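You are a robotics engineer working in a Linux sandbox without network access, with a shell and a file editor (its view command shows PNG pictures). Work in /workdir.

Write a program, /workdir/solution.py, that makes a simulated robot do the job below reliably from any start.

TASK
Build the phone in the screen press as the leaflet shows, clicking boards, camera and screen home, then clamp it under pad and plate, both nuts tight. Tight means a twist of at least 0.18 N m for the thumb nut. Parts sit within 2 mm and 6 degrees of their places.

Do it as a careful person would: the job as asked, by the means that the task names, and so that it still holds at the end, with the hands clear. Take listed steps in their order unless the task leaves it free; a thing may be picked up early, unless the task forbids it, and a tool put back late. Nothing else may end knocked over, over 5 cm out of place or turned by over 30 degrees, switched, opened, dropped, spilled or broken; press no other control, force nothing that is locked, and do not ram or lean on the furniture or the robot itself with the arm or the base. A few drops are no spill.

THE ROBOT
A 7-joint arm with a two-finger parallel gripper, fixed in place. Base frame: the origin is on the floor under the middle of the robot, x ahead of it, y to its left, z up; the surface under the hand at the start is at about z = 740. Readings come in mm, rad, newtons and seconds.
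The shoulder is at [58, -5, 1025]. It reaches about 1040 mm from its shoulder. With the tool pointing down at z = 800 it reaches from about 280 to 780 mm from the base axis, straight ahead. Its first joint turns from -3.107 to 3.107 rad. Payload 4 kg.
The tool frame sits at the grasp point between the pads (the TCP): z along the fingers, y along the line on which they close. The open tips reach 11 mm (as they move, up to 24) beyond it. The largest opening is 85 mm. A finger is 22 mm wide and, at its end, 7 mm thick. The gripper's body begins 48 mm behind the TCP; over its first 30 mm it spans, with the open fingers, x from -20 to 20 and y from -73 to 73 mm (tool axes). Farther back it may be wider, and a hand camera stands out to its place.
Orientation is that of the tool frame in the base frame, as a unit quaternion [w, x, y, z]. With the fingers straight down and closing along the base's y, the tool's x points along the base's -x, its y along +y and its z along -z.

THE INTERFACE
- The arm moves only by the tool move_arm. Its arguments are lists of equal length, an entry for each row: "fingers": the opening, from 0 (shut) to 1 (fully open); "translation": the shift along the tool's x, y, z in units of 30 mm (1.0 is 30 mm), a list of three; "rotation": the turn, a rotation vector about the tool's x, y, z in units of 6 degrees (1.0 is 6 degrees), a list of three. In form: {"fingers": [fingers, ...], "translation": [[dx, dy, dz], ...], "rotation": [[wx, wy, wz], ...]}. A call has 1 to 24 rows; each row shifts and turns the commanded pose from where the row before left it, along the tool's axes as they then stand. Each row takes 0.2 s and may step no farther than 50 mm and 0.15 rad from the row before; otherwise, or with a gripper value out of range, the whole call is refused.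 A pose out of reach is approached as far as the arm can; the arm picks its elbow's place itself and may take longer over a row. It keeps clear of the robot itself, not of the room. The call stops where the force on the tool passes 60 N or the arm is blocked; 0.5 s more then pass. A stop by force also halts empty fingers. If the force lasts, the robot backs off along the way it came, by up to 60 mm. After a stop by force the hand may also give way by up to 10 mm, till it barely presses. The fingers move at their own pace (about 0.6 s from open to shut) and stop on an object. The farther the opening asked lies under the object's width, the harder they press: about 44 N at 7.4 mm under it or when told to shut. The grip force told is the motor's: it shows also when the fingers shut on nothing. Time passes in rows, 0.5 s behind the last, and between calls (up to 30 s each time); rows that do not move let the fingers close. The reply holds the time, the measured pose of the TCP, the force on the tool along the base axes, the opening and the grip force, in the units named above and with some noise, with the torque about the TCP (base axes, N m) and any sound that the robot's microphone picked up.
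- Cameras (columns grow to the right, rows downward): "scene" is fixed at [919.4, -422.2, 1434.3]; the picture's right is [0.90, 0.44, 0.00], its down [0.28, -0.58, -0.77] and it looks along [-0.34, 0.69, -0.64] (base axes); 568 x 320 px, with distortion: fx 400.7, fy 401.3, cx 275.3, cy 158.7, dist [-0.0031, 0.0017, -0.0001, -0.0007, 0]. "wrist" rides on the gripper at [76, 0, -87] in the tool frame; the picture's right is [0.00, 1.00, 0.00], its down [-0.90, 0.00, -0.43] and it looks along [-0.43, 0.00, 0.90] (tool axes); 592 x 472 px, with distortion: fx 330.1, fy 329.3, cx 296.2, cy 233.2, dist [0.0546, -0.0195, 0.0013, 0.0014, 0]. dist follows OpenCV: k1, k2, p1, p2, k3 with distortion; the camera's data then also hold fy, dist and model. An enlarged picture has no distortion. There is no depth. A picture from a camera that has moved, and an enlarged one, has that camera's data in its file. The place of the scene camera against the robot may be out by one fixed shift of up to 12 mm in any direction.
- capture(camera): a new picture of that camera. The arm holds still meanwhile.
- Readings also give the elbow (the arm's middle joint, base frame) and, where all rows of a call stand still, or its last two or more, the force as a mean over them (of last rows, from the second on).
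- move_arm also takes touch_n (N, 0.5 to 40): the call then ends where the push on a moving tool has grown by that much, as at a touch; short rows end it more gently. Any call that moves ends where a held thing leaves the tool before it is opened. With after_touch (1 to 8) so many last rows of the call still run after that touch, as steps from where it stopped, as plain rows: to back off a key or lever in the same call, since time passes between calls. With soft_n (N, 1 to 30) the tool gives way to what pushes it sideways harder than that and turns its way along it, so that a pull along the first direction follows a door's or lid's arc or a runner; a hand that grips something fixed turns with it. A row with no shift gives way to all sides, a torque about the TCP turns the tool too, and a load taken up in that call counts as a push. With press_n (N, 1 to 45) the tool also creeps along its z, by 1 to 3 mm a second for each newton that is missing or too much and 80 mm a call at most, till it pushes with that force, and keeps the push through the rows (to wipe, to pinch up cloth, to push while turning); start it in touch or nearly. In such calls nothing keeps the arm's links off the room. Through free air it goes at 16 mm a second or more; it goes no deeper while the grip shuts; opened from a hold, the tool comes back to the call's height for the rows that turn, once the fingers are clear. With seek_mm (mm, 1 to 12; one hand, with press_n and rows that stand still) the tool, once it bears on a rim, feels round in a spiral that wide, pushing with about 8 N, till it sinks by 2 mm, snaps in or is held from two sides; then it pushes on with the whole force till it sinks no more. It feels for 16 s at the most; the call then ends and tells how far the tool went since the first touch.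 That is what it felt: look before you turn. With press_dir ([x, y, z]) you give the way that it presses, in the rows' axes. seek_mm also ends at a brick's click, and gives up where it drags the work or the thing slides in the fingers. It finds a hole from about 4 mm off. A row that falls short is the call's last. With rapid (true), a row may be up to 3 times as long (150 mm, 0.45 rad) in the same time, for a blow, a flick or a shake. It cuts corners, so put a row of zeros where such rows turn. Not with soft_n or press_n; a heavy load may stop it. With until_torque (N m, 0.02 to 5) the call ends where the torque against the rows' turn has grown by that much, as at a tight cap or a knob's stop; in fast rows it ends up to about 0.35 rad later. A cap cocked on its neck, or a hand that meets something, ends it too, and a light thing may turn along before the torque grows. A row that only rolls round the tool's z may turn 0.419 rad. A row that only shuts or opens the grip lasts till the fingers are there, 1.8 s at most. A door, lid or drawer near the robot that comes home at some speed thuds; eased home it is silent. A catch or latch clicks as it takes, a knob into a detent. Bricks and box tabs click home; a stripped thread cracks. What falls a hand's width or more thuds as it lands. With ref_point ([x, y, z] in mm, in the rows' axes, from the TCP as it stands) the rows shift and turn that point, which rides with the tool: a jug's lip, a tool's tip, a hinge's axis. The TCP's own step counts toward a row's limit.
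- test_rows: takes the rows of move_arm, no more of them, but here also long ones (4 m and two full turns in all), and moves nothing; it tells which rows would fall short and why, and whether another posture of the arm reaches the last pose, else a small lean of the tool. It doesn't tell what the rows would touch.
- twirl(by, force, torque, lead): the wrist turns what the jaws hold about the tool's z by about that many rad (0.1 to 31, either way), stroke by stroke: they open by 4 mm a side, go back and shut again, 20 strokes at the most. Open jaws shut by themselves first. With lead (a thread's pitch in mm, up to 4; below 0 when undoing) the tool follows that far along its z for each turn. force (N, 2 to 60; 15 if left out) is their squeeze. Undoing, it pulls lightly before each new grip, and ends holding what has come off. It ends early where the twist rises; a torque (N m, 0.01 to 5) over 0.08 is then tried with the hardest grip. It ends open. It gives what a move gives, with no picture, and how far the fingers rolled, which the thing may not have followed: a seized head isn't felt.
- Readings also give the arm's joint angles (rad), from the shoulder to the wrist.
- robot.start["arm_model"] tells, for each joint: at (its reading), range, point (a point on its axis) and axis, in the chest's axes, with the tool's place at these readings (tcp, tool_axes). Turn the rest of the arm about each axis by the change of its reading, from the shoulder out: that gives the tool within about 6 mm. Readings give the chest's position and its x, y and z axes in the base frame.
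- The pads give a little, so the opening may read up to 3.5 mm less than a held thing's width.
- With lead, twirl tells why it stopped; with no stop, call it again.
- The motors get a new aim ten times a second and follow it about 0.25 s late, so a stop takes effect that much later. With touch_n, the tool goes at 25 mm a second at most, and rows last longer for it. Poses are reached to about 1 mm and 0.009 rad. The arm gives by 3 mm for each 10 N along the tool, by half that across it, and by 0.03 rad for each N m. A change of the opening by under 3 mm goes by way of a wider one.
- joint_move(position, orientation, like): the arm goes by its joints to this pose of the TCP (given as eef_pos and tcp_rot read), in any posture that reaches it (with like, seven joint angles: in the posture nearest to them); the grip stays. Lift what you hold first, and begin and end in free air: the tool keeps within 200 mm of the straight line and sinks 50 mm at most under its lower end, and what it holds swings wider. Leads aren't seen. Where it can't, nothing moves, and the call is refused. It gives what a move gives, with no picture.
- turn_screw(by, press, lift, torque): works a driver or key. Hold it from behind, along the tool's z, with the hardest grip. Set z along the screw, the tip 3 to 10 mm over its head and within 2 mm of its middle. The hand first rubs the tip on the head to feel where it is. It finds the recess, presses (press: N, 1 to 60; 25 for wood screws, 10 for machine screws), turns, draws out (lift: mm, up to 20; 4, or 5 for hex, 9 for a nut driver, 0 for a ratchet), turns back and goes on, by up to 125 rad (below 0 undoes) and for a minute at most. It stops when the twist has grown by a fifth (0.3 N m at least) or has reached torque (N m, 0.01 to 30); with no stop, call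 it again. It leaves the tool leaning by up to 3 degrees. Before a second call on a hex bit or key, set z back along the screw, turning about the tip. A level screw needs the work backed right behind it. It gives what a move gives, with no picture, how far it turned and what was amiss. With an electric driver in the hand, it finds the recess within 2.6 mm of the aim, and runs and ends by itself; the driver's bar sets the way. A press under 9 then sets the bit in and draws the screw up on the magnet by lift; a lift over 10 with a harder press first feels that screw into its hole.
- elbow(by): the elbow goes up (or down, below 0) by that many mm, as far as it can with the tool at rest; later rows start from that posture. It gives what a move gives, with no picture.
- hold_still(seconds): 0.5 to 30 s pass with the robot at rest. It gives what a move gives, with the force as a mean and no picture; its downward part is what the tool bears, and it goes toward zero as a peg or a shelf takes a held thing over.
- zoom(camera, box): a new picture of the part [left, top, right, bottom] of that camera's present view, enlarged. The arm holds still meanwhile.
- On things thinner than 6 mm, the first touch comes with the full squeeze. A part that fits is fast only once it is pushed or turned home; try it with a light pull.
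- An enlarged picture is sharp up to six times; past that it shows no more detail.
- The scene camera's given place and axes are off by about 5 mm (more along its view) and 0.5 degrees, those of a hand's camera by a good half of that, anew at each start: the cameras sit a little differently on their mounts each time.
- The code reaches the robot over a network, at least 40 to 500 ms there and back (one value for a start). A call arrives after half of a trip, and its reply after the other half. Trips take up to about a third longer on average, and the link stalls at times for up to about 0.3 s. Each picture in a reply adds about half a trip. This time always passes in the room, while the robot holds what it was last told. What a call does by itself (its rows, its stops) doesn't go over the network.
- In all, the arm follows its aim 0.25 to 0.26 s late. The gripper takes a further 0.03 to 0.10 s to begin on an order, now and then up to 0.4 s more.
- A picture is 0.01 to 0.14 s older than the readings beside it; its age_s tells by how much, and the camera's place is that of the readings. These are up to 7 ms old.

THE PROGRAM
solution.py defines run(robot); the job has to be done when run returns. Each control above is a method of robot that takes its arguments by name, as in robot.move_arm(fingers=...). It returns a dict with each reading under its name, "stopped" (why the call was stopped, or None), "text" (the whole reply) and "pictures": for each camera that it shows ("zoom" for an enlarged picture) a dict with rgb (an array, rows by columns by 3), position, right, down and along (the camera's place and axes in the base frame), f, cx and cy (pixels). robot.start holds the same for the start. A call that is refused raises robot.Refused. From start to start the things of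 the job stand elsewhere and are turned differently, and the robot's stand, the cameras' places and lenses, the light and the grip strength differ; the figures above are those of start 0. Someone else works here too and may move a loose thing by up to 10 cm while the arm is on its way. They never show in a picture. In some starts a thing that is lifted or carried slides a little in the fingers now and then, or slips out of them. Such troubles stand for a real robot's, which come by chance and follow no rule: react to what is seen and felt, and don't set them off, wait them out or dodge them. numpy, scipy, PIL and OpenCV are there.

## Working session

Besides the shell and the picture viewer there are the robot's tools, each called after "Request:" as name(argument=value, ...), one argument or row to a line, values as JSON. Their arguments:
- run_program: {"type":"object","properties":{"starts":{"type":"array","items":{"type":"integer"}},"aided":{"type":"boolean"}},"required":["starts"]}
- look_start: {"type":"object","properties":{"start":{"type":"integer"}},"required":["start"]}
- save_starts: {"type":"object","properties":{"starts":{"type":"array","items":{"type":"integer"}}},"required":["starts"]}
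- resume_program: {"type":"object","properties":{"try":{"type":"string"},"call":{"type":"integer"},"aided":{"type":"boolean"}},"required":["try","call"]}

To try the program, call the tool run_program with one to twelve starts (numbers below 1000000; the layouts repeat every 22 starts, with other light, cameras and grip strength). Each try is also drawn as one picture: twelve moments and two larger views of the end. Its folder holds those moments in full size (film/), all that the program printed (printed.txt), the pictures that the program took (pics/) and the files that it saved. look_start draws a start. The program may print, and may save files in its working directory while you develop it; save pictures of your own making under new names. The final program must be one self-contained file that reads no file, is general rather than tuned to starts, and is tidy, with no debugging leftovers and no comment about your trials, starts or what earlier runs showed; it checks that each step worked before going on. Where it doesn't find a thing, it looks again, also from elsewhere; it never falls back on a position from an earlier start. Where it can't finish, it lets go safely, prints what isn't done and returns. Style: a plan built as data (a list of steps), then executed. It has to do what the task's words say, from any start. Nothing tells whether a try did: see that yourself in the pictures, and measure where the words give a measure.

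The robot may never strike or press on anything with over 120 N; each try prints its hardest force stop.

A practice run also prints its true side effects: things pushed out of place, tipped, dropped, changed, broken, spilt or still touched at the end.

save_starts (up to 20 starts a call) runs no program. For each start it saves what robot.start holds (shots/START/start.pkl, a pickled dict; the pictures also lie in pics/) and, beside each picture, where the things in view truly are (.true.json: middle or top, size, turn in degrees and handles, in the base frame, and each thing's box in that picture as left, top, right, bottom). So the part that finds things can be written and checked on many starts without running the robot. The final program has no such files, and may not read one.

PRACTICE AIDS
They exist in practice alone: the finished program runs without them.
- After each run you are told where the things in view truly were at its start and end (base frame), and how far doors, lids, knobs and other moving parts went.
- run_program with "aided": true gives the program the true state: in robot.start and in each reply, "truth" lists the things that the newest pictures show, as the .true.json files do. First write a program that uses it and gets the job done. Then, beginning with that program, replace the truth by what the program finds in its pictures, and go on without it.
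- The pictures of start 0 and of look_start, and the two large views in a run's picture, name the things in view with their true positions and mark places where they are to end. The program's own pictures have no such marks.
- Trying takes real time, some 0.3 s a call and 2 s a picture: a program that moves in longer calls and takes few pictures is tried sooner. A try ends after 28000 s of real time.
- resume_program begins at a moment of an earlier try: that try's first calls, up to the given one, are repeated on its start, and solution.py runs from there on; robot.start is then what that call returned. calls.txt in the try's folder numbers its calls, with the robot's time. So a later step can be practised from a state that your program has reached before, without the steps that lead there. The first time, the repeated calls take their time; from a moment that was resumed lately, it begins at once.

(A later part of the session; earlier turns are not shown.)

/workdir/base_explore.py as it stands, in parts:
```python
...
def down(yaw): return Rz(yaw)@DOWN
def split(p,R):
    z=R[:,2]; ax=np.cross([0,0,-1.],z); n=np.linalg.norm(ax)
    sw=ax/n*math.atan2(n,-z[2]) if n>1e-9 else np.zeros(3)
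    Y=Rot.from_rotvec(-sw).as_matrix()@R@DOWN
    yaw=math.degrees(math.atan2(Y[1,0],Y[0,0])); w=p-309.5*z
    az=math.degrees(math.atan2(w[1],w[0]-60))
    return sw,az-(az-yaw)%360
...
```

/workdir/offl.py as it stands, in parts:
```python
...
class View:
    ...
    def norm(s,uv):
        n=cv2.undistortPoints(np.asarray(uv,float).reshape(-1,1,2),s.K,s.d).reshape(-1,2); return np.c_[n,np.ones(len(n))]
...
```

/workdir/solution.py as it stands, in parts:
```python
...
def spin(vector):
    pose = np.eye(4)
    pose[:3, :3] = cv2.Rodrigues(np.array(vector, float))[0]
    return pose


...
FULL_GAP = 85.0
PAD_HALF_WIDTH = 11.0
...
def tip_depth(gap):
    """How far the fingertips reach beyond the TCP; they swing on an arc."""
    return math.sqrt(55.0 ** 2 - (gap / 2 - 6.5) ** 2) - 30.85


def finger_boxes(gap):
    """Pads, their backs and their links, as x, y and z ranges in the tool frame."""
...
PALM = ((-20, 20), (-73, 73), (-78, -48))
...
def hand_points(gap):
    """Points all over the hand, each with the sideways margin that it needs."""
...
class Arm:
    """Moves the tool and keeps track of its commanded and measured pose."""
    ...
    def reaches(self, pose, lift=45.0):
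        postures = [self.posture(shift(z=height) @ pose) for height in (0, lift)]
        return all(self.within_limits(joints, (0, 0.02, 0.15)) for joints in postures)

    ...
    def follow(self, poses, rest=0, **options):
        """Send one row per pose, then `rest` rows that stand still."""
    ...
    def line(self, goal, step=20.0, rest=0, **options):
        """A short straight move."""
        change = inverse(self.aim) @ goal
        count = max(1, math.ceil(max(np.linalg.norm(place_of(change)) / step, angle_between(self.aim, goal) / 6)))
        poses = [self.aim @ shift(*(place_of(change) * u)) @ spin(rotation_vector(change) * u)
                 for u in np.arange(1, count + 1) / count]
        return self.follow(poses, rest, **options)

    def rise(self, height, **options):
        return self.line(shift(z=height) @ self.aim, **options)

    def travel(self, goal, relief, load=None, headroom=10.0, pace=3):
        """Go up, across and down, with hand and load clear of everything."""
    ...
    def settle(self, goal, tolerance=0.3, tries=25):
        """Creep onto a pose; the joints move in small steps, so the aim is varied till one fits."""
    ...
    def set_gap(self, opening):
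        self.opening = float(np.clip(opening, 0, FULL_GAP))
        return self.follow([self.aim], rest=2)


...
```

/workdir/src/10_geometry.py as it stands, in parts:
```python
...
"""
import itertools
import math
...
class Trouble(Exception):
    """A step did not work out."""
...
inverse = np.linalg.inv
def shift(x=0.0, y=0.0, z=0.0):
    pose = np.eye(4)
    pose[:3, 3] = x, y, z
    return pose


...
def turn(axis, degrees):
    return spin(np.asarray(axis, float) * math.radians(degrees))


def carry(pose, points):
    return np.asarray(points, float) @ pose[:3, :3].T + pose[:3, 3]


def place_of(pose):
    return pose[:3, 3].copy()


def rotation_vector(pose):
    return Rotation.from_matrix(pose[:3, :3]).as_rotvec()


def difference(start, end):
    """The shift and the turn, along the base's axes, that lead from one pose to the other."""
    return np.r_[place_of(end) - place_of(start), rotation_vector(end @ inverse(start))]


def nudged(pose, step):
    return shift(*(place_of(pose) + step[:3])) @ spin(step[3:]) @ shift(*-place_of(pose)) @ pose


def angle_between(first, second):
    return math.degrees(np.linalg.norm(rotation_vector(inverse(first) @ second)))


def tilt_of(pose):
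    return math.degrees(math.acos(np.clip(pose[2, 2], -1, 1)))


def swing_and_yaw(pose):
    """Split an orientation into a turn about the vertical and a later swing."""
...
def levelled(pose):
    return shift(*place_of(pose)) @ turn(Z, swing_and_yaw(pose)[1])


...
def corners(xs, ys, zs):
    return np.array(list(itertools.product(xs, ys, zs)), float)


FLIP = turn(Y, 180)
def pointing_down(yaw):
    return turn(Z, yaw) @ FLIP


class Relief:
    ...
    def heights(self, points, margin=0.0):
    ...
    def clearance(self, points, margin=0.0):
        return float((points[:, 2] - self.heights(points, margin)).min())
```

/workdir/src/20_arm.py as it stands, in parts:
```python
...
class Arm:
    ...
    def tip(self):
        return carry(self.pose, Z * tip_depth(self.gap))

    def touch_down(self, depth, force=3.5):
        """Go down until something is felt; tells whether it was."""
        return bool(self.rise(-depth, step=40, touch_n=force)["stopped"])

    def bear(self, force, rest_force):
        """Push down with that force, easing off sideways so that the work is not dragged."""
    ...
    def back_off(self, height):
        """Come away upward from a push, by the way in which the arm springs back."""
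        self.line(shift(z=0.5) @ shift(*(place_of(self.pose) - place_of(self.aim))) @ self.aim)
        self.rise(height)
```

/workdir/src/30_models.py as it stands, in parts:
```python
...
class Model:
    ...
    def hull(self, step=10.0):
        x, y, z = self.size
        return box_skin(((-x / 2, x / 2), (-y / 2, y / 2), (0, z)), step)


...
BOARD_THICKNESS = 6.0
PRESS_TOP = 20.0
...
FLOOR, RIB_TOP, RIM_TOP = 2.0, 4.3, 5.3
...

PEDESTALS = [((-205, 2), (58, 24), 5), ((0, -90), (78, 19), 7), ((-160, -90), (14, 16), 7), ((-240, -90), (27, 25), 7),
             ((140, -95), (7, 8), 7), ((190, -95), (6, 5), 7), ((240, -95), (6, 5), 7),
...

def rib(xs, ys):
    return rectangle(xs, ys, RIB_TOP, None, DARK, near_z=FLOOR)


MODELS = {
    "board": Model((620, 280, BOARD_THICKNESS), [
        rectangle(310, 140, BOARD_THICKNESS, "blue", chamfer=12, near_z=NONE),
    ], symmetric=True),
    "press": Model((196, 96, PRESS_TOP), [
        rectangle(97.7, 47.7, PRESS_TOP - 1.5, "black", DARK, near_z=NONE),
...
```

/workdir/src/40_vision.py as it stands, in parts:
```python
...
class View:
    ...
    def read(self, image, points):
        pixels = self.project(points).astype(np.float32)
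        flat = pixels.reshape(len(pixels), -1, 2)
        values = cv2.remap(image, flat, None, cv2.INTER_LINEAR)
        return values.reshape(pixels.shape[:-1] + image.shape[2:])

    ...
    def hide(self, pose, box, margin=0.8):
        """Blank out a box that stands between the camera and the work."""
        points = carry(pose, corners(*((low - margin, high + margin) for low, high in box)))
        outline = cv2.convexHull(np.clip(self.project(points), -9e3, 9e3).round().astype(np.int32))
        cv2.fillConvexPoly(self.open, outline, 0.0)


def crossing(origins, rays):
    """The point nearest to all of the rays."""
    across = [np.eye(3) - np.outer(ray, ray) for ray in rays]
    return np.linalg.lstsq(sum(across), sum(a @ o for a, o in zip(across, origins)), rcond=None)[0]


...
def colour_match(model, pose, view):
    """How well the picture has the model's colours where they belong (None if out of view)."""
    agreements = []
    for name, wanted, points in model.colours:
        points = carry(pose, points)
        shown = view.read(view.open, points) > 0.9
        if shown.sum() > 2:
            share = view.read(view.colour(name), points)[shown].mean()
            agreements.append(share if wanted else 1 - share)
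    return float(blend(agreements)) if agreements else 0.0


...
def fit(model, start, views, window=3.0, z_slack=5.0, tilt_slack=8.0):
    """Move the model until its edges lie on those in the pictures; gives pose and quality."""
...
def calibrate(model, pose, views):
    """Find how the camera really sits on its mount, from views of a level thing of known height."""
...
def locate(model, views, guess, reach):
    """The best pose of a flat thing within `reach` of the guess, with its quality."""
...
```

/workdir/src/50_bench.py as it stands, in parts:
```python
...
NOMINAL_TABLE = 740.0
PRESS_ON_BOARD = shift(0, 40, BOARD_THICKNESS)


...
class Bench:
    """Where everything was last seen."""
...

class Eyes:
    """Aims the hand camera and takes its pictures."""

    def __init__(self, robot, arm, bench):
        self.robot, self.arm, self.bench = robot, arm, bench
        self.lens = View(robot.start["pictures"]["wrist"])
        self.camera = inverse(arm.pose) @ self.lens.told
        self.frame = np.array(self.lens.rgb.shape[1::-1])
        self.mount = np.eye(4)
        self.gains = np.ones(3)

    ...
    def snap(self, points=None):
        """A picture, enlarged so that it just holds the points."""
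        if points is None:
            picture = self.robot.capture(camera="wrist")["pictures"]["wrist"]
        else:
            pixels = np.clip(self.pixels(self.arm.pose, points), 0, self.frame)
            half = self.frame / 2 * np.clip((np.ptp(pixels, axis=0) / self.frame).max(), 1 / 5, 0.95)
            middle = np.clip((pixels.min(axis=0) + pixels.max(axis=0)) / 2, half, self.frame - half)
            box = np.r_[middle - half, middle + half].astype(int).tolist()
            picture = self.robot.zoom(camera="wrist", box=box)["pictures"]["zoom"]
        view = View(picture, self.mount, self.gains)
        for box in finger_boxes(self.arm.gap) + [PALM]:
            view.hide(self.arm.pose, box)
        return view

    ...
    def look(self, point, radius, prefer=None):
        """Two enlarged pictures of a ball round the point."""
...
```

View /workdir/v/a.png

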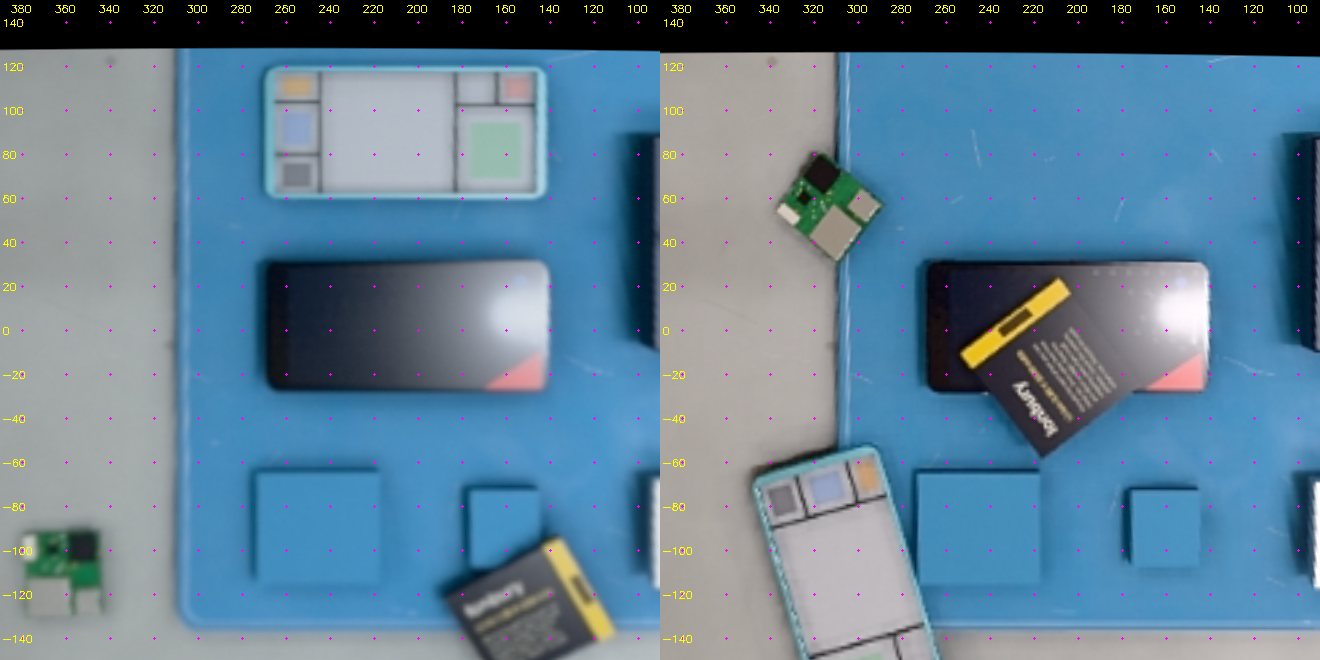

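```bash
cd /workdir && python3 - <<'E'
s=open('src/30_models.py').read()
a=s.index("PEDESTALS = "); b=s.index("def rib(")
s=s[:a]+'''# The blocks on the job board: middle, half size and height.
PEDESTALS = [((-205, 2), (60, 26), 5), ((0, -90), (93, 22), 7), ((-160, -90), (15.5, 17.5), 7),
             ((-245, -90), (28, 25.5), 7), ((140, -95), (7.7, 9), 7), ((190, -95), (6, 5), 7),
             ((240, -95), (6.4, 5), 7), ((165, -40), (7.7, 6), 7), ((215, -40), (7.7, 4.2), 7)]


'''+s[b:]
open('src/30_models.py','w').write(s)
s=open('src/50_bench.py').read()
s=s.replace('''

class Eyes:''','''
    def ground(self, points, *without):
        return self.relief(*without).heights(np.reshape(points, (-1, 3)))

    def free_spots(self, thing, near):
        """Level poses on the board with room for the thing and the fingers, the nearest first."""
        cell = 4.0
        xs, ys = (np.arange(-half, half + 1, cell) for half in MODELS["board"].size[:2] / 2)
        grid = carry(self.board, corners(xs, ys, [BOARD_THICKNESS]))
        taken = abs(self.relief(thing).heights(grid, cell) - grid[:, 2]) > 0.5
        spots = []
        for yaw in (0, 90):
            size = (thing.model.size[:2] + 2 * FINGER_ROOM)[::-1 if yaw == 0 else 1]
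            kernel = np.ones(tuple(np.ceil(size[::-1] / cell).astype(int) | 1), np.uint8)
            blocked = cv2.dilate(taken.reshape(len(xs), -1).astype(np.uint8), kernel, borderValue=1,
                                 borderType=cv2.BORDER_CONSTANT)
            blocked[1::3], blocked[2::3], blocked[:, 1::2] = 1, 1, 1
            spots += [shift(*point) @ turn(Z, swing_and_yaw(self.board)[1] + yaw)
                      for point in grid[blocked.ravel() == 0]]
        return sorted(spots, key=lambda spot: np.linalg.norm(place_of(spot) - near))


class Eyes:''')
s=s.replace("PRESS_ON_BOARD = shift(0, 40, BOARD_THICKNESS)","PRESS_ON_BOARD = shift(0, 40, BOARD_THICKNESS)\nFINGER_ROOM = 12.0")
s=s.replace('''        for box in finger_boxes(self.arm.gap) + [PALM]:
            view.hide(self.arm.pose, box)
''','''        for box in finger_boxes(self.arm.gap) + [PALM]:
            view.hide(self.arm.pose, box, 0.4)
''')
open('src/50_bench.py','w').write(s)
s=open('src/40_vision.py').read()
s=s.replace('''

def crossing(''','''
    def without(self, things):
        """The same picture with those things blanked out."""
        other = copy.copy(self)
        other.open = self.open.copy()
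        for thing in things:
            x, y, z = thing.model.size
            other.hide(thing.pose, ((-x / 2, x / 2), (-y / 2, y / 2), (z / 2, z)), 0.3)
        return other


def crossing(''')
open('src/40_vision.py','w').write(s)
s=open('src/10_geometry.py').read()
s=s.replace("import itertools","import copy\nimport itertools")
open('src/10_geometry.py','w').write(s)
E
cat > src/70_hands.py <<'E'
# --------------------------------------------------------------------- hands

SHALLOW_DEPTH = 2.95
SQUEEZE = 5.5
SPREAD = 8.0


@dataclass
class Grip:
    """A way to hold a thing: its pose in the tool frame and its width between the pads."""
    hold: np.ndarray
    width: float
    cost: float = 0.0

    def tool(self, pose):
        return pose @ inverse(self.hold)


def flat_grip(model, quarter, depth, along=0.0, lean=0.0):
    width = model.size[(quarter + 1) % 2]
    angle = math.radians(lean)
    low_corner = PAD_HALF_WIDTH * math.cos(angle) * np.clip(lean / 25, -0.8, 0.8)
    tool = (shift(z=model.size[2] - depth + PAD_HALF_WIDTH * abs(math.sin(angle))) @ pointing_down(90 * quarter)
            @ shift(x=along + low_corner) @ turn(Y, lean) @ shift(z=-tip_depth(width)))
    return Grip(inverse(tool), width, abs(lean) / 10 + 6 * abs(along) / model.size[quarter % 2])


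def flat_grips(model, depths, leans=(0,)):
    grips = []
    for quarter, lean, (rank, depth) in itertools.product(range(4), leans, enumerate(depths)):
        length, width = model.size[quarter % 2], model.size[(quarter + 1) % 2]
        shares = (0, 0.2, -0.2) if length < 30 else (0, 0.15, -0.15, 0.3, -0.3)
        for share in shares if width + SPREAD < FULL_GAP else ():
            grips.append(flat_grip(model, quarter, depth, share * length, lean))
            grips[-1].cost += rank
    return sorted(grips, key=lambda grip: grip.cost)


def outline_of(model, pose, border=6.0):
    half = model.size[:2] / 2 + border
    return carry(pose, corners((-half[0], half[0]), (-half[1], half[1]), (0, model.size[2])))


class Hands:
    """Picks things up and puts them down."""

    def __init__(self, arm, bench, eyes):
        self.arm, self.bench, self.eyes = arm, bench, eyes
        self.held = self.grip = None

    def room(self, grip, pose, relief, spread=SPREAD):
        """How far the hand stays above everything while it shuts on or lets go of a thing there."""
        tool = grip.tool(pose)
        if not self.arm.reaches(tool):
            return -math.inf
        hands = [hand_points(gap) for gap in (grip.width, min(grip.width + spread, FULL_GAP))]
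        return min(relief.clearance(carry(tool, points), margins + 1.2) for points, margins in hands)

    def pick(self, thing, grip):
        arm = self.arm
        arm.set_gap(grip.width + SPREAD)
        arm.travel(shift(z=12) @ grip.tool(thing.pose), self.bench.relief(), headroom=4)
        view = self.eyes.snap(outline_of(thing.model, thing.pose))
        pose, quality = fit(thing.model, thing.pose, [view], 2.0, 0.01, 0.01)
        note('pick', thing.name, 'q', quality, 'moved', difference(thing.pose, pose)[:3])
        if quality < 0.2:
            raise Trouble(f"the {thing.name} is no longer where it was seen")
        thing.pose = pose
        tool = grip.tool(pose)
        if arm.line(shift(z=0.8) @ tool, touch_n=4)["stopped"]:
            raise Trouble(f"the fingers met something beside the {thing.name}")
        arm.settle(tool, across=0.9, upright=0.3)
        arm.set_gap(grip.width - SQUEEZE)
        change = difference(grip.hold, inverse(arm.pose) @ pose) * (1, 0, 1, 0, 1, 0)
        self.held, self.grip = thing, Grip(nudged(grip.hold, change), grip.width)
        note('   closed', arm.gap, arm.grip, change[:3], arm.force)
        self.check_grip()
        arm.rise(8)
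        self.check_grip()

    def check_grip(self):
        thing = self.held
        if abs(self.arm.gap - self.grip.width) > 2.2 or self.arm.grip < 5:
            raise Trouble(f"the {thing.name} is not in the fingers")
        thing.pose = self.arm.pose @ self.grip.hold

    def bring(self, target, height):
        """Carry the held thing to a point above the target."""
        thing = self.held
        try:
            self.arm.travel(shift(z=height) @ self.grip.tool(target), self.bench.relief(thing),
                            carry(self.grip.hold, thing.model.hull()), headroom=4)
        finally:
            thing.pose = self.arm.pose @ self.grip.hold
        self.check_grip()

    def gauge(self):
        """See how the held thing really sits in the fingers."""
        thing = self.held
        view = self.eyes.snap(outline_of(thing.model, thing.pose))
        pose, quality = fit(thing.model, thing.pose, [view], 2.0, 0.2, 2.0)
        note('   gauge q', quality, difference(self.grip.hold, inverse(self.arm.pose) @ pose) * (1, 1, 1, 57, 57, 57))
        if quality < 0.2:
            raise Trouble(f"the {thing.name} has shifted in the fingers")
        thing.pose, self.grip.hold = pose, inverse(self.arm.pose) @ pose

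    def lie(self):
        """The present pose of the held thing."""
        return self.arm.pose @ self.grip.hold

    def let_go(self):
        arm = self.arm
        self.held.pose = self.lie()
        arm.set_gap(self.grip.width + 5)
        self.held = self.grip = None
        arm.back_off(12)

    def lower(self, target, start, slack):
        """Lower the held thing onto the target, feeling round for its seat; gives the height left."""
        arm = self.arm
        tool = self.grip.tool(target)
        arm.settle(shift(z=start) @ tool, across=0.25, upright=0.8)
        arm.touch_down(start + 3)
        note('   down', carry(inverse(target), place_of(self.lie())), arm.force)
        for radius in (1.1, 1.8):
            if self.lie()[2, 3] - target[2, 3] < slack:
                break
            middle = shift(*place_of(tool)[:2], arm.pose[2, 3] - 2) @ shift(*-place_of(tool)) @ tool
            ring = [shift(*carry(turn(Z, angle), radius * X)) @ middle for angle in range(0, 420, 30)]
            arm.follow([middle, *ring, middle])
            note('   ring', carry(inverse(target), place_of(self.lie())), arm.force)
        return self.lie()[2, 3] - target[2, 3]

    def push(self, spot, force, rub=False):
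        """Push on a spot with shut fingers; gives how far above it they came to rest."""
        arm = self.arm
        arm.set_gap(0)
        yaw = swing_and_yaw(spot)[1]
        present = swing_and_yaw(arm.aim @ FLIP)[1]
        tools = [shift(*(place_of(spot) + Z * tip_depth(0))) @ pointing_down(yaw + 90 * quarter) for quarter in range(4)]
        tool = min(filter(arm.reaches, tools), key=lambda pose: angle_between(pose, arm.aim))
        arm.travel(shift(z=7) @ tool, self.bench.relief(), headroom=3)
        rest_force = np.array(arm.follow([arm.aim], rest=2)["mean force"])
        if not arm.touch_down(10):
            arm.rise(10)
            return -math.inf
        arm.bear(3, rest_force)
        note('   touch', arm.tip() - place_of(spot), arm.force, arm.snaps)
        if rub and arm.tip()[2] - spot[2, 3] > 0.9:
            middle = arm.aim
            for way in (X, Y):
                arm.follow([shift(*(spot[:3, :3] @ way * reach)) @ middle for reach in (1, 2, 3, 1, -1, -3, -1, 0)])
                note('   rub', arm.tip() - place_of(spot), arm.force, arm.snaps)
        arm.bear(force, rest_force)
        height = arm.tip()[2] - spot[2, 3]
        note('   push', arm.tip() - place_of(spot), arm.force, arm.snaps)
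        arm.back_off(8)
        return height


E
cat > dev_base.py <<'E'
import pickle, time
NAMES={'phone housing':'housing','card reader':'card reader','loudspeaker':'speaker','vibration motor':'motor','phone battery':'battery','foam pad':'pad','pressure plate':'plate','main board':'main board','charging board':'charging board','selfie camera':'camera','new screen':'screen','thumb nut':'nut','screen press':'press','blue job board':'board'}
np.set_printoptions(precision=2,suppress=True,linewidth=170)
def note(*a): print(*[round(float(x),2) if isinstance(x,(float,np.floating)) else x for x in a])
def desc(pose): return f"{place_of(pose)} yaw {swing_and_yaw(pose)[1]:.1f} tilt {tilt_of(pose):.1f}"
def brief(r):
    keys=('time','eef_pos','tcp_rot','contact_force','wrist_torque','finger_gap','finger_force','joint angles','elbow','chest','mean force','truth','joints allow')
    return ' | '.join(l for l in r['text'].split('\n') if l and not l.startswith(keys))[:400]
def setup(robot):
    arm=Arm(robot); bench=Bench(['housing','main board','card reader','camera','charging board','motor','speaker','battery','screen','pad','plate','nut 1','nut 2']); eyes=Eyes(robot,arm,bench)
    c=[t for t in robot.start['truth'] if t['name']=='pressure plate'][0]['centre']
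    bench.board=shift(c[0],c[1],740)@turn(Z,-45)@shift(0,90,0); bench.press=bench.board@PRESS_ON_BOARD
    bench.obstacles=[(bench.board@shift(-25,240,130)@turn(X,63),(260,150))]
    views=[]; truth={}
    for yaw in (-225,-135,-45):
        views+=eyes.look(carry(bench.press,Z*20),100,pointing_down(yaw))
    arm.set_gap(0); arm.travel(bench.press@shift(z=20+24+8)@pointing_down(-90),bench.relief(),headroom=5)
    arm.touch_down(16); arm.bear(3,np.zeros(3)); z=arm.tip()[2]; arm.back_off(30); arm.set_gap(85)
    bench.press[2,3]=z-PRESS_TOP
    bench.press,eyes.mount=calibrate(MODELS['press'],bench.press,views); print('press',desc(bench.press),'mount',place_of(eyes.mount),np.degrees(rotation_vector(eyes.mount)))
    bench.board=bench.press@inverse(PRESS_ON_BOARD); bench.table=bench.board[2,3]
    for x in (-250,0,250):
        arm.travel(bench.board@shift(x,-30,230)@pointing_down(-90),bench.relief())
        for t in robot.capture(camera='wrist')['truth']:
            if t['name'] in NAMES: truth[t['name'],tuple(t['centre'])]=t
    k=0
    for t in truth.values():
        n=NAMES[t['name']]
        if n=='nut': k+=1; n=f'nut {k}'
        if n in bench.things: bench.things[n].pose=shift(*t['centre'])@turn(Z,t['yaw'])@shift(z=-bench.things[n].model.size[2]/2); bench.things[n].truth=t
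    return arm,bench,eyes
BAYS={'motor':(-49.75,21.1),'charging board':(-49.75,1.85),'speaker':(-49.75,-19.45),'battery':(-8.05,0),'main board':(41.85,-8.15),'card reader':(32.65,20.4),'camera':(51.4,20.4)}
E
cat > dev_exp.py <<'E'
def run(robot):
    arm,bench,eyes=setup(robot); T=bench.things; hands=Hands(arm,bench,eyes)
    def rel(p): return desc(inverse(bench.press@shift(z=20))@p)
    def see(t,reach=8):
        arm.set_gap(85)
        vs=eyes.look(t.middle,t.model.radius+10,pointing_down(-135)); t.pose,q=locate(t.model,vs,t.pose,reach); print(t.name,'seen',rel(t.pose),'q',round(q,2))
        if tilt_of(t.pose)<max(2,60/t.model.radius):
            g=bench.ground(place_of(t.pose),t)[0]; p=levelled(t.pose)
            if abs(g-p[2,3])<1.2: p[2,3]=g
            t.pose,q=fit(t.model,p,vs,1,.01,.01)
    def targets(t,target): return [target,target@turn(Z,180)] if t.model.symmetric else [target]
    def plan(t,target,depths):
        relief=bench.relief(t); best=None
        for g in flat_grips(t.model,depths):
            if hands.room(g,t.pose,relief)<0.3: continue
            for tg in targets(t,target):
                r=hands.room(g,tg,relief,5); c=g.cost-3*min(r,0)+angle_between(t.pose,tg)/200
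                if r>-5 and (best is None or c<best[0]): best=c,g,tg,r
        return best
    def stage(t):
        relief=bench.relief(t)
        for g in flat_grips(t.model,(t.model.size[2]-1.3,3.0),(0,25,40)):
            if hands.room(g,t.pose,relief)<0.3: continue
            for sp in bench.free_spots(t,carry(bench.press,(-60,-60,0)))[:30]:
                if hands.room(g,sp,relief,5)>0.3:
                    hands.pick(t,g); hands.bring(sp,8); arm.touch_down(12); hands.let_go(); t.pose=sp; return see(t)
        print('cannot stage')
    def housing_now():
        h=T['housing']; v=eyes.snap(outline_of(h.model,h.pose)).without([t for t in T.values() if t.fitted and t is not h or t is hands.held])
        p,q=fit(h.model,h.pose,[v],2.5,.01,.01); print('   housing',rel(p),round(q,2)); h.pose=p
    def do(n,base,off,depths,slack):
        t=T[n]; see(t)
        b=plan(t,base()@off,depths) if tilt_of(t.pose)<1 else None
        if b is None: stage(t); b=plan(t,base()@off,depths)
        c,g,tg,r=b; off=inverse(base())@tg; print('   plan room',round(r,2),desc(g.hold))
        hands.pick(t,g); hands.bring(tg,9); hands.gauge()
        if n!='housing' and n not in('pad','plate'): housing_now()
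        tg=base()@off; h=hands.lower(tg,slack[0],max(-r,0)+slack[1]); hands.let_go(); t.pose=tg; t.fitted=True; return t,tg
    press=lambda: bench.press; housing=lambda: T['housing'].pose
    t,tg=do('housing',press,shift(z=20),(3.6,),(6,1.0)); see(t,3)
    for n in ('main board','card reader','camera','charging board','motor','speaker','battery'):
        t,tg=do(n,housing,shift(*BAYS[n],FLOOR),(SHALLOW_DEPTH,),(4.5,0.6)); print('   snaps',arm.snaps)
        hands.push(tg@shift(z=5),8,True); see(t,2); t.pose=tg
    t,tg=do('screen',housing,shift(z=RIM_TOP),(3.4,),(4,1.5)); print('   snaps',arm.snaps)
    for x,f in ((0,10),(0,20),(40,20),(-40,20)): hands.push(tg@shift(x,0,4.8),f)
    see(t,2); t.pose=tg
    print('joints',arm.joints)
E
cat src/*.py dev_base.py dev_exp.py > solution.py
```

```text
(no output)
```

Request:
run_program(
  starts=[4],
  aided=true,
)

```text
start 4: the program ran to its end; ended at 620 s after 482 calls; force stops 0; side effects: none; picture: runs/014_start4/film.png
truly, at the start (base frame, mm): phone housing middle [467.0, 523.0, 749.0], turned -45.0 degrees; card reader middle [651.0, 78.0, 756.0], turned -45.0 degrees; loudspeaker middle [636.0, 170.0, 756.0], turned -45.0 degrees; vibration motor middle [672.0, 134.0, 756.0], turned -45.0 degrees; phone battery middle [351.0, 329.0, 751.0], turned -15.0 degrees; foam pad middle [849.0, 203.0, 750.0], turned -123.0 degrees; pressure plate middle [484.0, 251.0, 757.0], turned -45.0 degrees; main board middle [210.0, 491.0, 743.0], turned -43.0 degrees; charging board middle [580.0, 148.0, 756.0], turned -45.0 degrees; selfie camera middle [615.0, 113.0, 756.0], turned -45.0 degrees; new screen middle [404.0, 461.0, 753.0], turned -45.0 degrees; thumb nut middle [651.0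, 215.0, 754.0], turned -88.0 degrees; thumb nut middle [780.0, 293.0, 751.0], turned -167.0 degrees; blue job board middle [548.0, 315.0, 746.0], turned -45.0 degrees; screen press middle [576.0, 343.0, 773.0], turned -45.0 degrees
truly, at the end (base frame, mm): phone housing middle [577.0, 342.0, 769.0], turned -45.0 degrees; foam pad middle [849.0, 203.0, 750.0], turned -123.0 degrees; pressure plate middle [484.0, 251.0, 757.0], turned -45.0 degrees; new screen middle [577.0, 342.0, 774.0], turned -45.0 degrees; thumb nut middle [651.0, 215.0, 754.0], turned -88.0 degrees; screen press middle [577.0, 342.0, 773.0], turned -45.0 degrees; blue job board middle [548.0, 315.0, 746.0], turned -45.0 degrees; screen leaflet middle [683.0, 577.0, 873.0], turned -39.0 degrees
2] [-0.04  0.    0.11]
   gauge q 0.71 [-0.42 -0.19  0.   -0.02  0.16  1.36]
   housing [ 1.57 -0.11 -0.  ] yaw 0.0 tilt 0.0 0.91
   down [-0.33  0.15  3.3 ] [-0.6 -1.2  1.2]
   snaps 3
   touch [-0.01 -0.14 -0.09] [-0.49 -0.7   3.11] 3
   push [-0.07 -0.14 -0.09] [0.28 0.09 7.36] 3
motor seen [-48.7   20.44   2.03] yaw -179.9 tilt 3.8 q 0.85
speaker seen [165.14 -80.01 -12.91] yaw -179.9 tilt 0.3 q 0.91
   plan room -1.25 [ 3.24 -0.   26.11] yaw -90.0 tilt 180.0
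pick speaker q 0.77 moved [ 0.15  0.01 -0.  ]
   closed 19.4 20.0 [-0.11  0.    0.26] [-0.09 -0.03 -0.14]
   gauge q 0.65 [-0.89 -0.65 -0.01  0.   -0.68 -0.06]
   housing [ 1.42  0.15 -0.  ] yaw 0.1 tilt 0.0 0.92
   down [-0.02 -0.51  0.93] [0.  0.7 0.8]
   snaps 3
   touch [-0.22  1.22  0.01] [0.48 0.09 2.92] 3
   push [-0.15  1.2   0.01] [-0.8   0.45  8.25] 3
speaker seen [-48.19 -19.27   2.24] yaw -179.6 tilt 0.7 q 0.79
battery seen [-149.   -169.13  -17.47] yaw 30.5 tilt 12.4 q 0.86
pick battery q 0.81 moved [-0.32  0.54 -0.  ]
   closed 54.5 19.5 [-0.11  0.   -0.65] [ 0.46 -0.12  0.16]
battery seen [-153.94   43.56  -20.06] yaw 0.0 tilt 0.3 q 0.94
   plan room -1.25 [ 0.    0.   22.03] yaw 180.0 tilt 180.0
pick battery q 0.8 moved [0.3  0.24 0.  ]
   closed 54.8 20.1 [-0.11  0.    0.24] [-0.05 -0.19  0.16]
   gauge q 0.69 [-0.26 -0.62  0.03  0.26  0.35 -0.06]
   housing [ 1.52  0.84 -0.  ] yaw 0.0 tilt 0.0 0.0
   down [-0.31  0.29  0.98] [0.2 0.2 0.9]
   snaps 3
   touch [-0.05  0.37  0.  ] [0.92 0.39 3.26] 3
   push [-0.05  0.37  0.  ] [-2.02 -1.95  7.52] 3
battery seen [-6.87  1.15  2.29] yaw -0.0 tilt 0.3 q 0.79
screen seen [-205.03  -37.53  -15.45] yaw -0.1 tilt 0.8 q 0.63
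   plan room 1.4 [ 0.    0.   20.28] yaw 180.0 tilt 180.0
pick screen q 0.63 moved [-0.56 -0.25 -0.  ]
   closed 59.9 20.6 [ 0.74 -0.   -0.2 ] [-0.04  0.12  0.53]
   gauge q 0.54 [-0.62 -0.78  0.03  1.06  0.34  0.3 ]
   housing [ 1.52  0.84 -0.  ] yaw 0.0 tilt 0.0 0.0
   down [ 0.3  -0.02 -0.04] [-0.3  0.4  0.2]
   snaps 4
   touch [ 0.33 -0.19  0.1 ] [0.72 0.55 3.31] 4
   push [ 0.35 -0.15 -0.1 ] [-1.08 -0.96  9.19] 4
   touch [-0.72 -0.47  0.1 ] [-1.42 -0.23  2.94] 4
   push [-0.55 -0.33 -0.3 ] [-0.58 -0.85 18.78] 4
   touch [-0.51 -0.39 -0.1 ] [-0.61 -0.4   4.03] 4
   push [-0.47 -0.38 -0.4 ] [-1.02 -0.67 20.04] 4
   touch [-0.77  0.52  0.1 ] [-0.47 -1.15  3.11] 4
   push [-0.83  0.53 -0.3 ] [-1.32 -0.15 18.94] 4
screen seen [1.14 0.24 5.23] yaw -0.1 tilt 0.8 q 0.45
joints [ 0.37  0.9  -0.23  1.04  0.19  1.23  0.21]
```

```bash
cd /workdir && cat runs/014_start4/printed.txt | cut -c1-140 | head -n -25
```

```text
press [575.8  342.07 746.02] yaw -45.0 tilt 0.0 mount [-0.19  2.01  2.  ] [ 0.02  0.17 -0.34]
housing seen [-204.94   50.31  -20.17] yaw -0.0 tilt 0.3 q 0.85
   plan room 1.7 [ 0.    0.   20.58] yaw 180.0 tilt 180.0
pick housing q 0.73 moved [-0.1   0.24 -0.  ]
   closed 60.0 19.9 [0.42 0.   0.6 ] [ 0.08 -0.3   0.46]
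   gauge q 0.8 [-0.3  -0.81 -0.04  0.52  0.06  0.  ]
   down [ 0.13 -0.27 -0.27] [0.2 1.  0.8]
housing seen [ 0.05 -0.27 -0.07] yaw -0.0 tilt 0.3 q 0.82
main board seen [-363.39 -153.87  -25.17] yaw 2.1 tilt 0.2 q 0.82
   plan room -1.25 [ 0.    0.   25.09] yaw 90.0 tilt 180.0
pick main board q 0.71 moved [-0.36  0.01  0.  ]
   closed 35.6 24.6 [ 0.36 -0.    0.49] [0.16 0.03 0.6 ]
   gauge q 0.74 [-1.05  0.06 -0.03  0.09 -0.97 -0.81]
   housing [-0.07 -0.19 -0.  ] yaw -0.0 tilt 0.0 0.77
   down [-0.15  0.35  0.92] [0.8 0.2 0.9]
   snaps 0
   touch [-0.23 -0.42  0.3 ] [-0.11 -0.31  4.06] 1
   push [-0.28 -0.41  0.2 ] [-0.43 -0.16  8.08] 1
main board seen [43.48 -8.03  2.84] yaw -0.6 tilt 0.7 q 0.75
card reader seen [ 239.6  -134.95  -12.41] yaw 179.9 tilt 2.0 q 0.87
   plan room -2.95 [ 0.   0.  26.2] yaw 180.0 tilt 180.0
pick card reader q 0.82 moved [-0.25  0.33  0.  ]
   closed 13.9 18.9 [-0.2  -0.   -0.22] [ 0.07 -0.16 -0.07]
   gauge q 0.62 [-0.48  0.73 -0.01 -0.1  -0.37  0.87]
   housing [ 1.17  0.26 -0.  ] yaw 0.1 tilt 0.0 0.83
   down [ 0.31 -0.11  3.7 ] [-0.7  0.  -0.6]
   ring [-0.06  0.06  3.6 ] [-1.5 -0.4  4.8]
   ring [-1.17 -0.17  3.6 ] [-0.9 -0.6  5.7]
   snaps 1
   touch [ 0.2  -0.38 -0.1 ] [ 1.23 -0.34  3.08] 1
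   push [ 0.22 -0.43 -0.2 ] [0.53 0.52 7.96] 1
card reader seen [33.44 20.49  2.44] yaw 178.2 tilt 4.7 q 0.85
camera seen [ 190.08 -134.99  -12.46] yaw 179.7 tilt 1.6 q 0.92
   plan room -2.95 [ 0.   0.  26.2] yaw 180.0 tilt 180.0
pick camera q 0.93 moved [-0.02  0.23  0.  ]
   closed 14.3 20.1 [-0.61  0.    0.38] [-0.19 -0.02  0.01]
   gauge q 0.83 [-0.72  0.5   0.01 -0.02  1.4   0.21]
   housing [ 1.31  0.33 -0.  ] yaw 0.0 tilt 0.0 0.39
   down [ 0.52 -0.42  3.13] [ 0.  -0.2  1.2]
   snaps 1
   touch [0.12 0.16 0.31] [1.59 0.56 2.93] 2
   push [0.08 0.27 0.11] [-0.83 -0.45  7.88] 2
camera seen [52.3  20.26  1.98] yaw 179.5 tilt 1.8 q 0.86
charging board seen [ 140.11 -134.73  -12.54] yaw -0.0 tilt 0.6 q 0.66
   plan room -1.25 [ 0.    0.   26.02] yaw 180.0 tilt 180.0
pick charging board q 0.53 moved [0.22 0.12 0.  ]
   closed 22.1 19.4 [-0.38  0.   -0.74] [0.4  0.02 0.15]
   gauge q 0.39 [-0.4   0.18 -0.    0.01 -0.18 -0.71]
   housing [ 1.04  0.82 -0.  ] yaw 0.4 tilt 0.0 0.37
   down [0.21 0.33 1.9 ] [-0.2  1.2  1.3]
   ring [0.64 0.65 1.9 ] [0.4 0.5 1.6]
   ring [ 0.52 -0.01  1.8 ] [0.5 1.6 1.8]
   snaps 2
   touch [-0.23  0.17  0.21] [0.58 0.28 2.77] 3
   push [-0.31  0.03  0.11] [0.56 0.23 8.28] 3
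charging board seen [-48.65   1.65   1.69] yaw -1.1 tilt 1.6 q 0.66
motor seen [214.74 -79.99 -12.29] yaw 179.6 tilt 1.7 q 0.83
   plan room -2.95 [ 0.   0.  26.2] yaw 180.0 tilt 180.0
pick motor q 0.79 moved [0.08 0.26 0.  ]
   closed 12.5 23.5 [-0.83 -0.   -0.12] [-0.04  0.    0.11]
   gauge q 0.71 [-0.42 -0.19  0.   -0.02  0.16  1.36]
   housing [ 1.57 -0.11 -0.  ] yaw 0.0 tilt 0.0 0.91
   down [-0.33  0.15  3.3 ] [-0.6 -1.2  1.2]
   snaps 3
   touch [-0.01 -0.14 -0.09] [-0.49 -0.7   3.11] 3
   push [-0.07 -0.14 -0.09] [0.28 0.09 7.36] 3
motor seen [-48.7   20.44   2.03] yaw -179.9 tilt 3.8 q 0.85
speaker seen [165.14 -80.01 -12.91] yaw -179.9 tilt 0.3 q 0.91
   plan room -1.25 [ 3.24 -0.   26.11] yaw -90.0 tilt 180.0
pick speaker q 0.77 moved [ 0.15  0.01 -0.  ]
   closed 19.4 20.0 [-0.11  0.    0.26] [-0.09 -0.03 -0.14]
   gauge q 0.65 [-0.89 -0.65 -0.01  0.   -0.68 -0.06]
   housing [ 1.42  0.15 -0.  ] yaw 0.1 tilt 0.0 0.92
   down [-0.02 -0.51  0.93] [0.  0.7 0.8]
   snaps 3
   touch [-0.22  1.22  0.01] [0.48 0.09 2.92] 3
   push [-0.15  1.2   0.01] [-0.8   0.45  8.25] 3
speaker seen [-48.19 -19.27   2.24] yaw -179.6 tilt 0.7 q 0.79
battery seen [-149.   -169.13  -17.47] yaw 30.5 tilt 12.4 q 0.86
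pick battery q 0.81 moved [-0.32  0.54 -0.  ]
   closed 54.5 19.5 [-0.11  0.   -0.65] [ 0.46 -0.12  0.16]
battery seen [-153.94   43.56  -20.06] yaw 0.0 tilt 0.3 q 0.94
   plan room -1.25 [ 0.    0.   22.03] yaw 180.0 tilt 180.0
pick battery q 0.8 moved [0.3  0.24 0.  ]
   closed 54.8 20.1 [-0.11  0.    0.24] [-0.05 -0.19  0.16]
```

```bash
cd /workdir
tail -3 runs/014_start4/calls.txt | cut -c1-200
python3 - <<'E'
s=open('src/70_hands.py').read()
s=s.replace("shares = (0, 0.2, -0.2) if length < 30 else (0, 0.15, -0.15, 0.3, -0.3)","shifts = (0, 4.3, -4.3) if length < 30 else length * np.array([0, 0.15, -0.15, 0.3, -0.3])")
s=s.replace("for share in shares if","for along in shifts if").replace("depth, share * length, lean","depth, along, lean")
open('src/70_hands.py','w').write(s)
s=open('src/40_vision.py').read()
s=s.replace('''(None if out of view)."""''','''."""''').replace("where they belong .","where they belong.").replace("if agreements else 0.0","if agreements else 0.5")
open('src/40_vision.py','w').write(s)
s=open('dev_exp.py').read()
s=s.replace("    arm,bench,eyes=setup(robot); T=bench.things; hands=Hands(arm,bench,eyes)\n","""    class R:
        def __getattr__(s,k): return getattr(robot,k)
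    r=R(); st=pickle.load(open('/workdir/runs/010_start4/log.pkl','rb'))[2]; r.start=st
    arm=Arm(r); bench=Bench(['housing','screen','pad','plate','nut 1','nut 2']); eyes=Eyes(r,arm,bench); arm.read(robot.start); arm.aim=arm.pose
    eyes.mount=shift(-0.19,2.01,2.0)@spin(np.radians([0.02,0.17,-0.34]))
    bench.press=shift(576.8,341.3,746)@turn(Z,-45); bench.board=shift(575.8,342.07,746)@turn(Z,-45)@inverse(PRESS_ON_BOARD)
    bench.obstacles=[(bench.board@shift(-25,240,130)@turn(X,63),(260,150))]
    T=bench.things; hands=Hands(arm,bench,eyes)
    T['housing'].pose=bench.press@shift(z=20); T['screen'].pose=bench.press@shift(z=25.3)
    T['pad'].pose=shift(849,203,746)@turn(Z,-123); T['plate'].pose=shift(484,251,753)@turn(Z,-45); T['nut 1'].pose=shift(651,215,746); T['nut 2'].pose=shift(780,293,746)
""")
a=s.index("    t,tg=do('housing'")
s=s[:a]+'''    t,tg=do('pad',press,shift(z=30.1),(6,),(4,1.5)); see(t,3); t.pose=tg
    t,tg=do('plate',press,shift(z=38.1),(6,),(18,1.5)); see(t,3); t.pose=tg
    t=T['nut 1']; arm.set_gap(85); vs=eyes.look(t.middle,25,pointing_down(-135)); t.pose,q=fit(t.model,t.pose,vs,2,.01,.01); print(rel(t.pose),q)
    t.pose=shift(*place_of(t.pose))@turn(Z,-45)
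    g=flat_grip(t.model,-1,8.5); hands.pick(t,g); tg=bench.press@shift(82,0,54); hands.bring(tg,6); hands.gauge()
    save_view=eyes.snap(outline_of(t.model,tg,15))
    arm.settle(shift(z=2)@hands.grip.tool(tg),0.2); arm.touch_down(8); print('down',rel(hands.lie()),arm.force)
    def st(tag,o): arm.read(o); arm.aim=arm.pose; print(tag,rel(arm.pose@hold),arm.gap,arm.force,o['wrist_torque'],arm.joints[6],brief(o))
    hold=hands.grip.hold
'''
open('dev_exp.py','w').write(s)
E
cat src/*.py dev_base.py dev_exp.py > solution.py
```

```text
480 617.5 s zoom
481 619.1 s move_arm
482 619.4 s zoom
```

Request:
resume_program(
  try="014_start4",
  call=482,
  aided=true,
)

```text
start 4: the program ran to its end; ended at 778 s after 139 calls; force stops 0; side effects: ph nut0 is still touched; picture: runs/015_start4/film.png
truly, at the start (base frame, mm): phone housing middle [467.0, 523.0, 749.0], turned -45.0 degrees; card reader middle [651.0, 78.0, 756.0], turned -45.0 degrees; loudspeaker middle [636.0, 170.0, 756.0], turned -45.0 degrees; vibration motor middle [672.0, 134.0, 756.0], turned -45.0 degrees; phone battery middle [351.0, 329.0, 751.0], turned -15.0 degrees; foam pad middle [849.0, 203.0, 750.0], turned -123.0 degrees; pressure plate middle [484.0, 251.0, 757.0], turned -45.0 degrees; main board middle [210.0, 491.0, 743.0], turned -43.0 degrees; charging board middle [580.0, 148.0, 756.0], turned -45.0 degrees; selfie camera middle [615.0, 113.0, 756.0], turned -45.0 degrees; new screen middle [404.0, 461.0, 753.0], turned -45.0 degrees; thumb nut middle [651.0, 215.0, 754.0], turned -88.0 degrees; thumb nut middle [780.0, 293.0, 751.0], turned -167.0 degrees; blue job board middle [548.0, 315.0, 746.0], turned -45.0 degrees; screen press middle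 [576.0, 343.0, 773.0], turned -45.0 degrees
truly, at the end (base frame, mm): phone housing middle [577.0, 342.0, 769.0], turned -45.0 degrees; loudspeaker middle [637.0, 169.0, 756.0], turned -45.0 degrees; foam pad middle [576.0, 344.0, 780.0], turned 135.0 degrees; pressure plate middle [576.0, 343.0, 788.0], turned -45.0 degrees; main board middle [211.0, 490.0, 743.0], turned -43.0 degrees; charging board middle [580.0, 148.0, 756.0], turned -45.0 degrees; selfie camera middle [615.0, 113.0, 756.0], turned -45.0 degrees; new screen middle [577.0, 342.0, 774.0], turned -45.0 degrees; thumb nut middle [635.0, 285.0, 806.0], turned -89.0 degrees; thumb nut middle [780.0, 295.0, 751.0], turned -169.0 degrees; screen press middle [577.0, 342.0, 773.0], turned -45.0 degrees; blue job board middle [548.0, 315.0, 746.0], turned -45.0 degrees; screen leaflet middle [683.0, 577.0, 873.0], turned -39.0 degrees
pad seen [290.82  94.05 -20.58] yaw 102.3 tilt 0.4 q 0.88
pick pad q 0.68 moved [ 0.02 -0.32 -0.  ]
   closed 51.9 19.7 [ 0.17 -0.    0.63] [ 0.   -0.55  1.21]
pad seen [-176.09   35.21  -20.57] yaw -180.0 tilt 0.1 q 0.88
   plan room 2.0 [ 0.    0.   22.58] yaw 180.0 tilt 180.0
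pick pad q 0.76 moved [-0.12  0.02 -0.  ]
   closed 52.0 20.5 [-0.29  0.    0.42] [-0.15 -0.07  1.17]
   gauge q 0.78 [ 1.22  0.63  0.09 -0.21 -0.36 -0.28]
   down [ 0.2  -0.52  0.02] [-0.3 -0.5  0.7]
pad seen [-1.52  0.71 10.8 ] yaw 179.7 tilt 3.7 q 0.81
plate seen [  -1.2  -129.91  -13.21] yaw -180.0 tilt 0.6 q 0.79
   plan room 2.0 [ 0.    0.   23.29] yaw 180.0 tilt 180.0
pick plate q 0.76 moved [ 0.13  0.17 -0.  ]
   closed 48.0 22.1 [-0.3  -0.   -0.29] [-0.81 -0.24  0.78]
   gauge q 0.85 [-0.34  0.16 -0.01  0.56 -0.48 -0.05]
   down [ 1.07 -0.63  0.11] [ 1.4  0.  -1.2]
plate seen [-0.76 -0.07 17.85] yaw -179.7 tilt 0.7 q 0.81
[141.81 -37.91 -20.  ] yaw 45.0 tilt 0.0 0.7460594351301105
pick nut 1 q 0.87 moved [-0.12 -0.3   0.  ]
   closed 26.7 22.5 [ 0.09 -0.   -0.14] [-0.08  0.   -0.2 ]
   gauge q 0.9 [ 0.48  0.81  0.    0.45 -0.13  0.01]
down [82.25  0.31 32.71] yaw 0.0 tilt 0.2 [ 0.2  0.1 -0.2]
```

```bash
cd /workdir
python3 - <<'E'
s=open('dev_exp.py').read()
a=s.index("    class R:"); b=s.index("    def rel(")
s=s[:a]+"    arm,bench,eyes=setup(robot); T=bench.things; hands=Hands(arm,bench,eyes)\n"+s[b:]
s=s.replace("    t,tg=do('pad'","""    t,tg=do('housing',press,shift(z=20),(3.6,),(6,1.0))
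    t,tg=do('screen',housing,shift(z=RIM_TOP),(3.4,),(4,1.5)); print('   snaps',arm.snaps)
    t,tg=do('pad'""")
s=s.replace("t=T['nut 1'];","t=[T[n] for n in ('nut 1','nut 2') if T[n].truth['tilt']==0][0];")
s+='''    def nutz():
        p=arm.aim; arm.set_gap(50); arm.rise(30); vs=eyes.look(t.middle,22,pointing_down(-135)); t.pose,q=fit(t.model,t.pose,vs,2,5,5); print('nut',rel(t.pose),round(q,2))
        vs=eyes.look(carry(bench.press,Z*30),110,pointing_down(-135)); pp,q=fit(MODELS['press'],bench.press,[v.without([T['plate']]) for v in vs],4,.01,.01); print('press',desc(inverse(bench.press)@pp),q)
        g=flat_grip(t.model,-1,8.5); tool=g.tool(shift(*place_of(t.pose))@turn(Z,-45)); arm.set_gap(36); arm.travel(shift(z=15)@tool,bench.relief(),headroom=4); arm.line(tool); arm.settle(tool,0.3)
    st('twirl',robot.twirl(by=6.28,force=20,lead=1.0)); t.pose=hands.lie(); hands.held=None; arm.opening=arm.gap
    nutz()
    for k in range(4):
        o=robot.twirl(by=25,force=20,lead=1.0,torque=0.25); st('twirl',o); t.pose=levelled(arm.pose@hold); arm.opening=arm.gap; nutz()
'''
open('dev_exp.py','w').write(s)
E
cat src/*.py dev_base.py dev_exp.py > solution.py
```

```text
(no output)
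```

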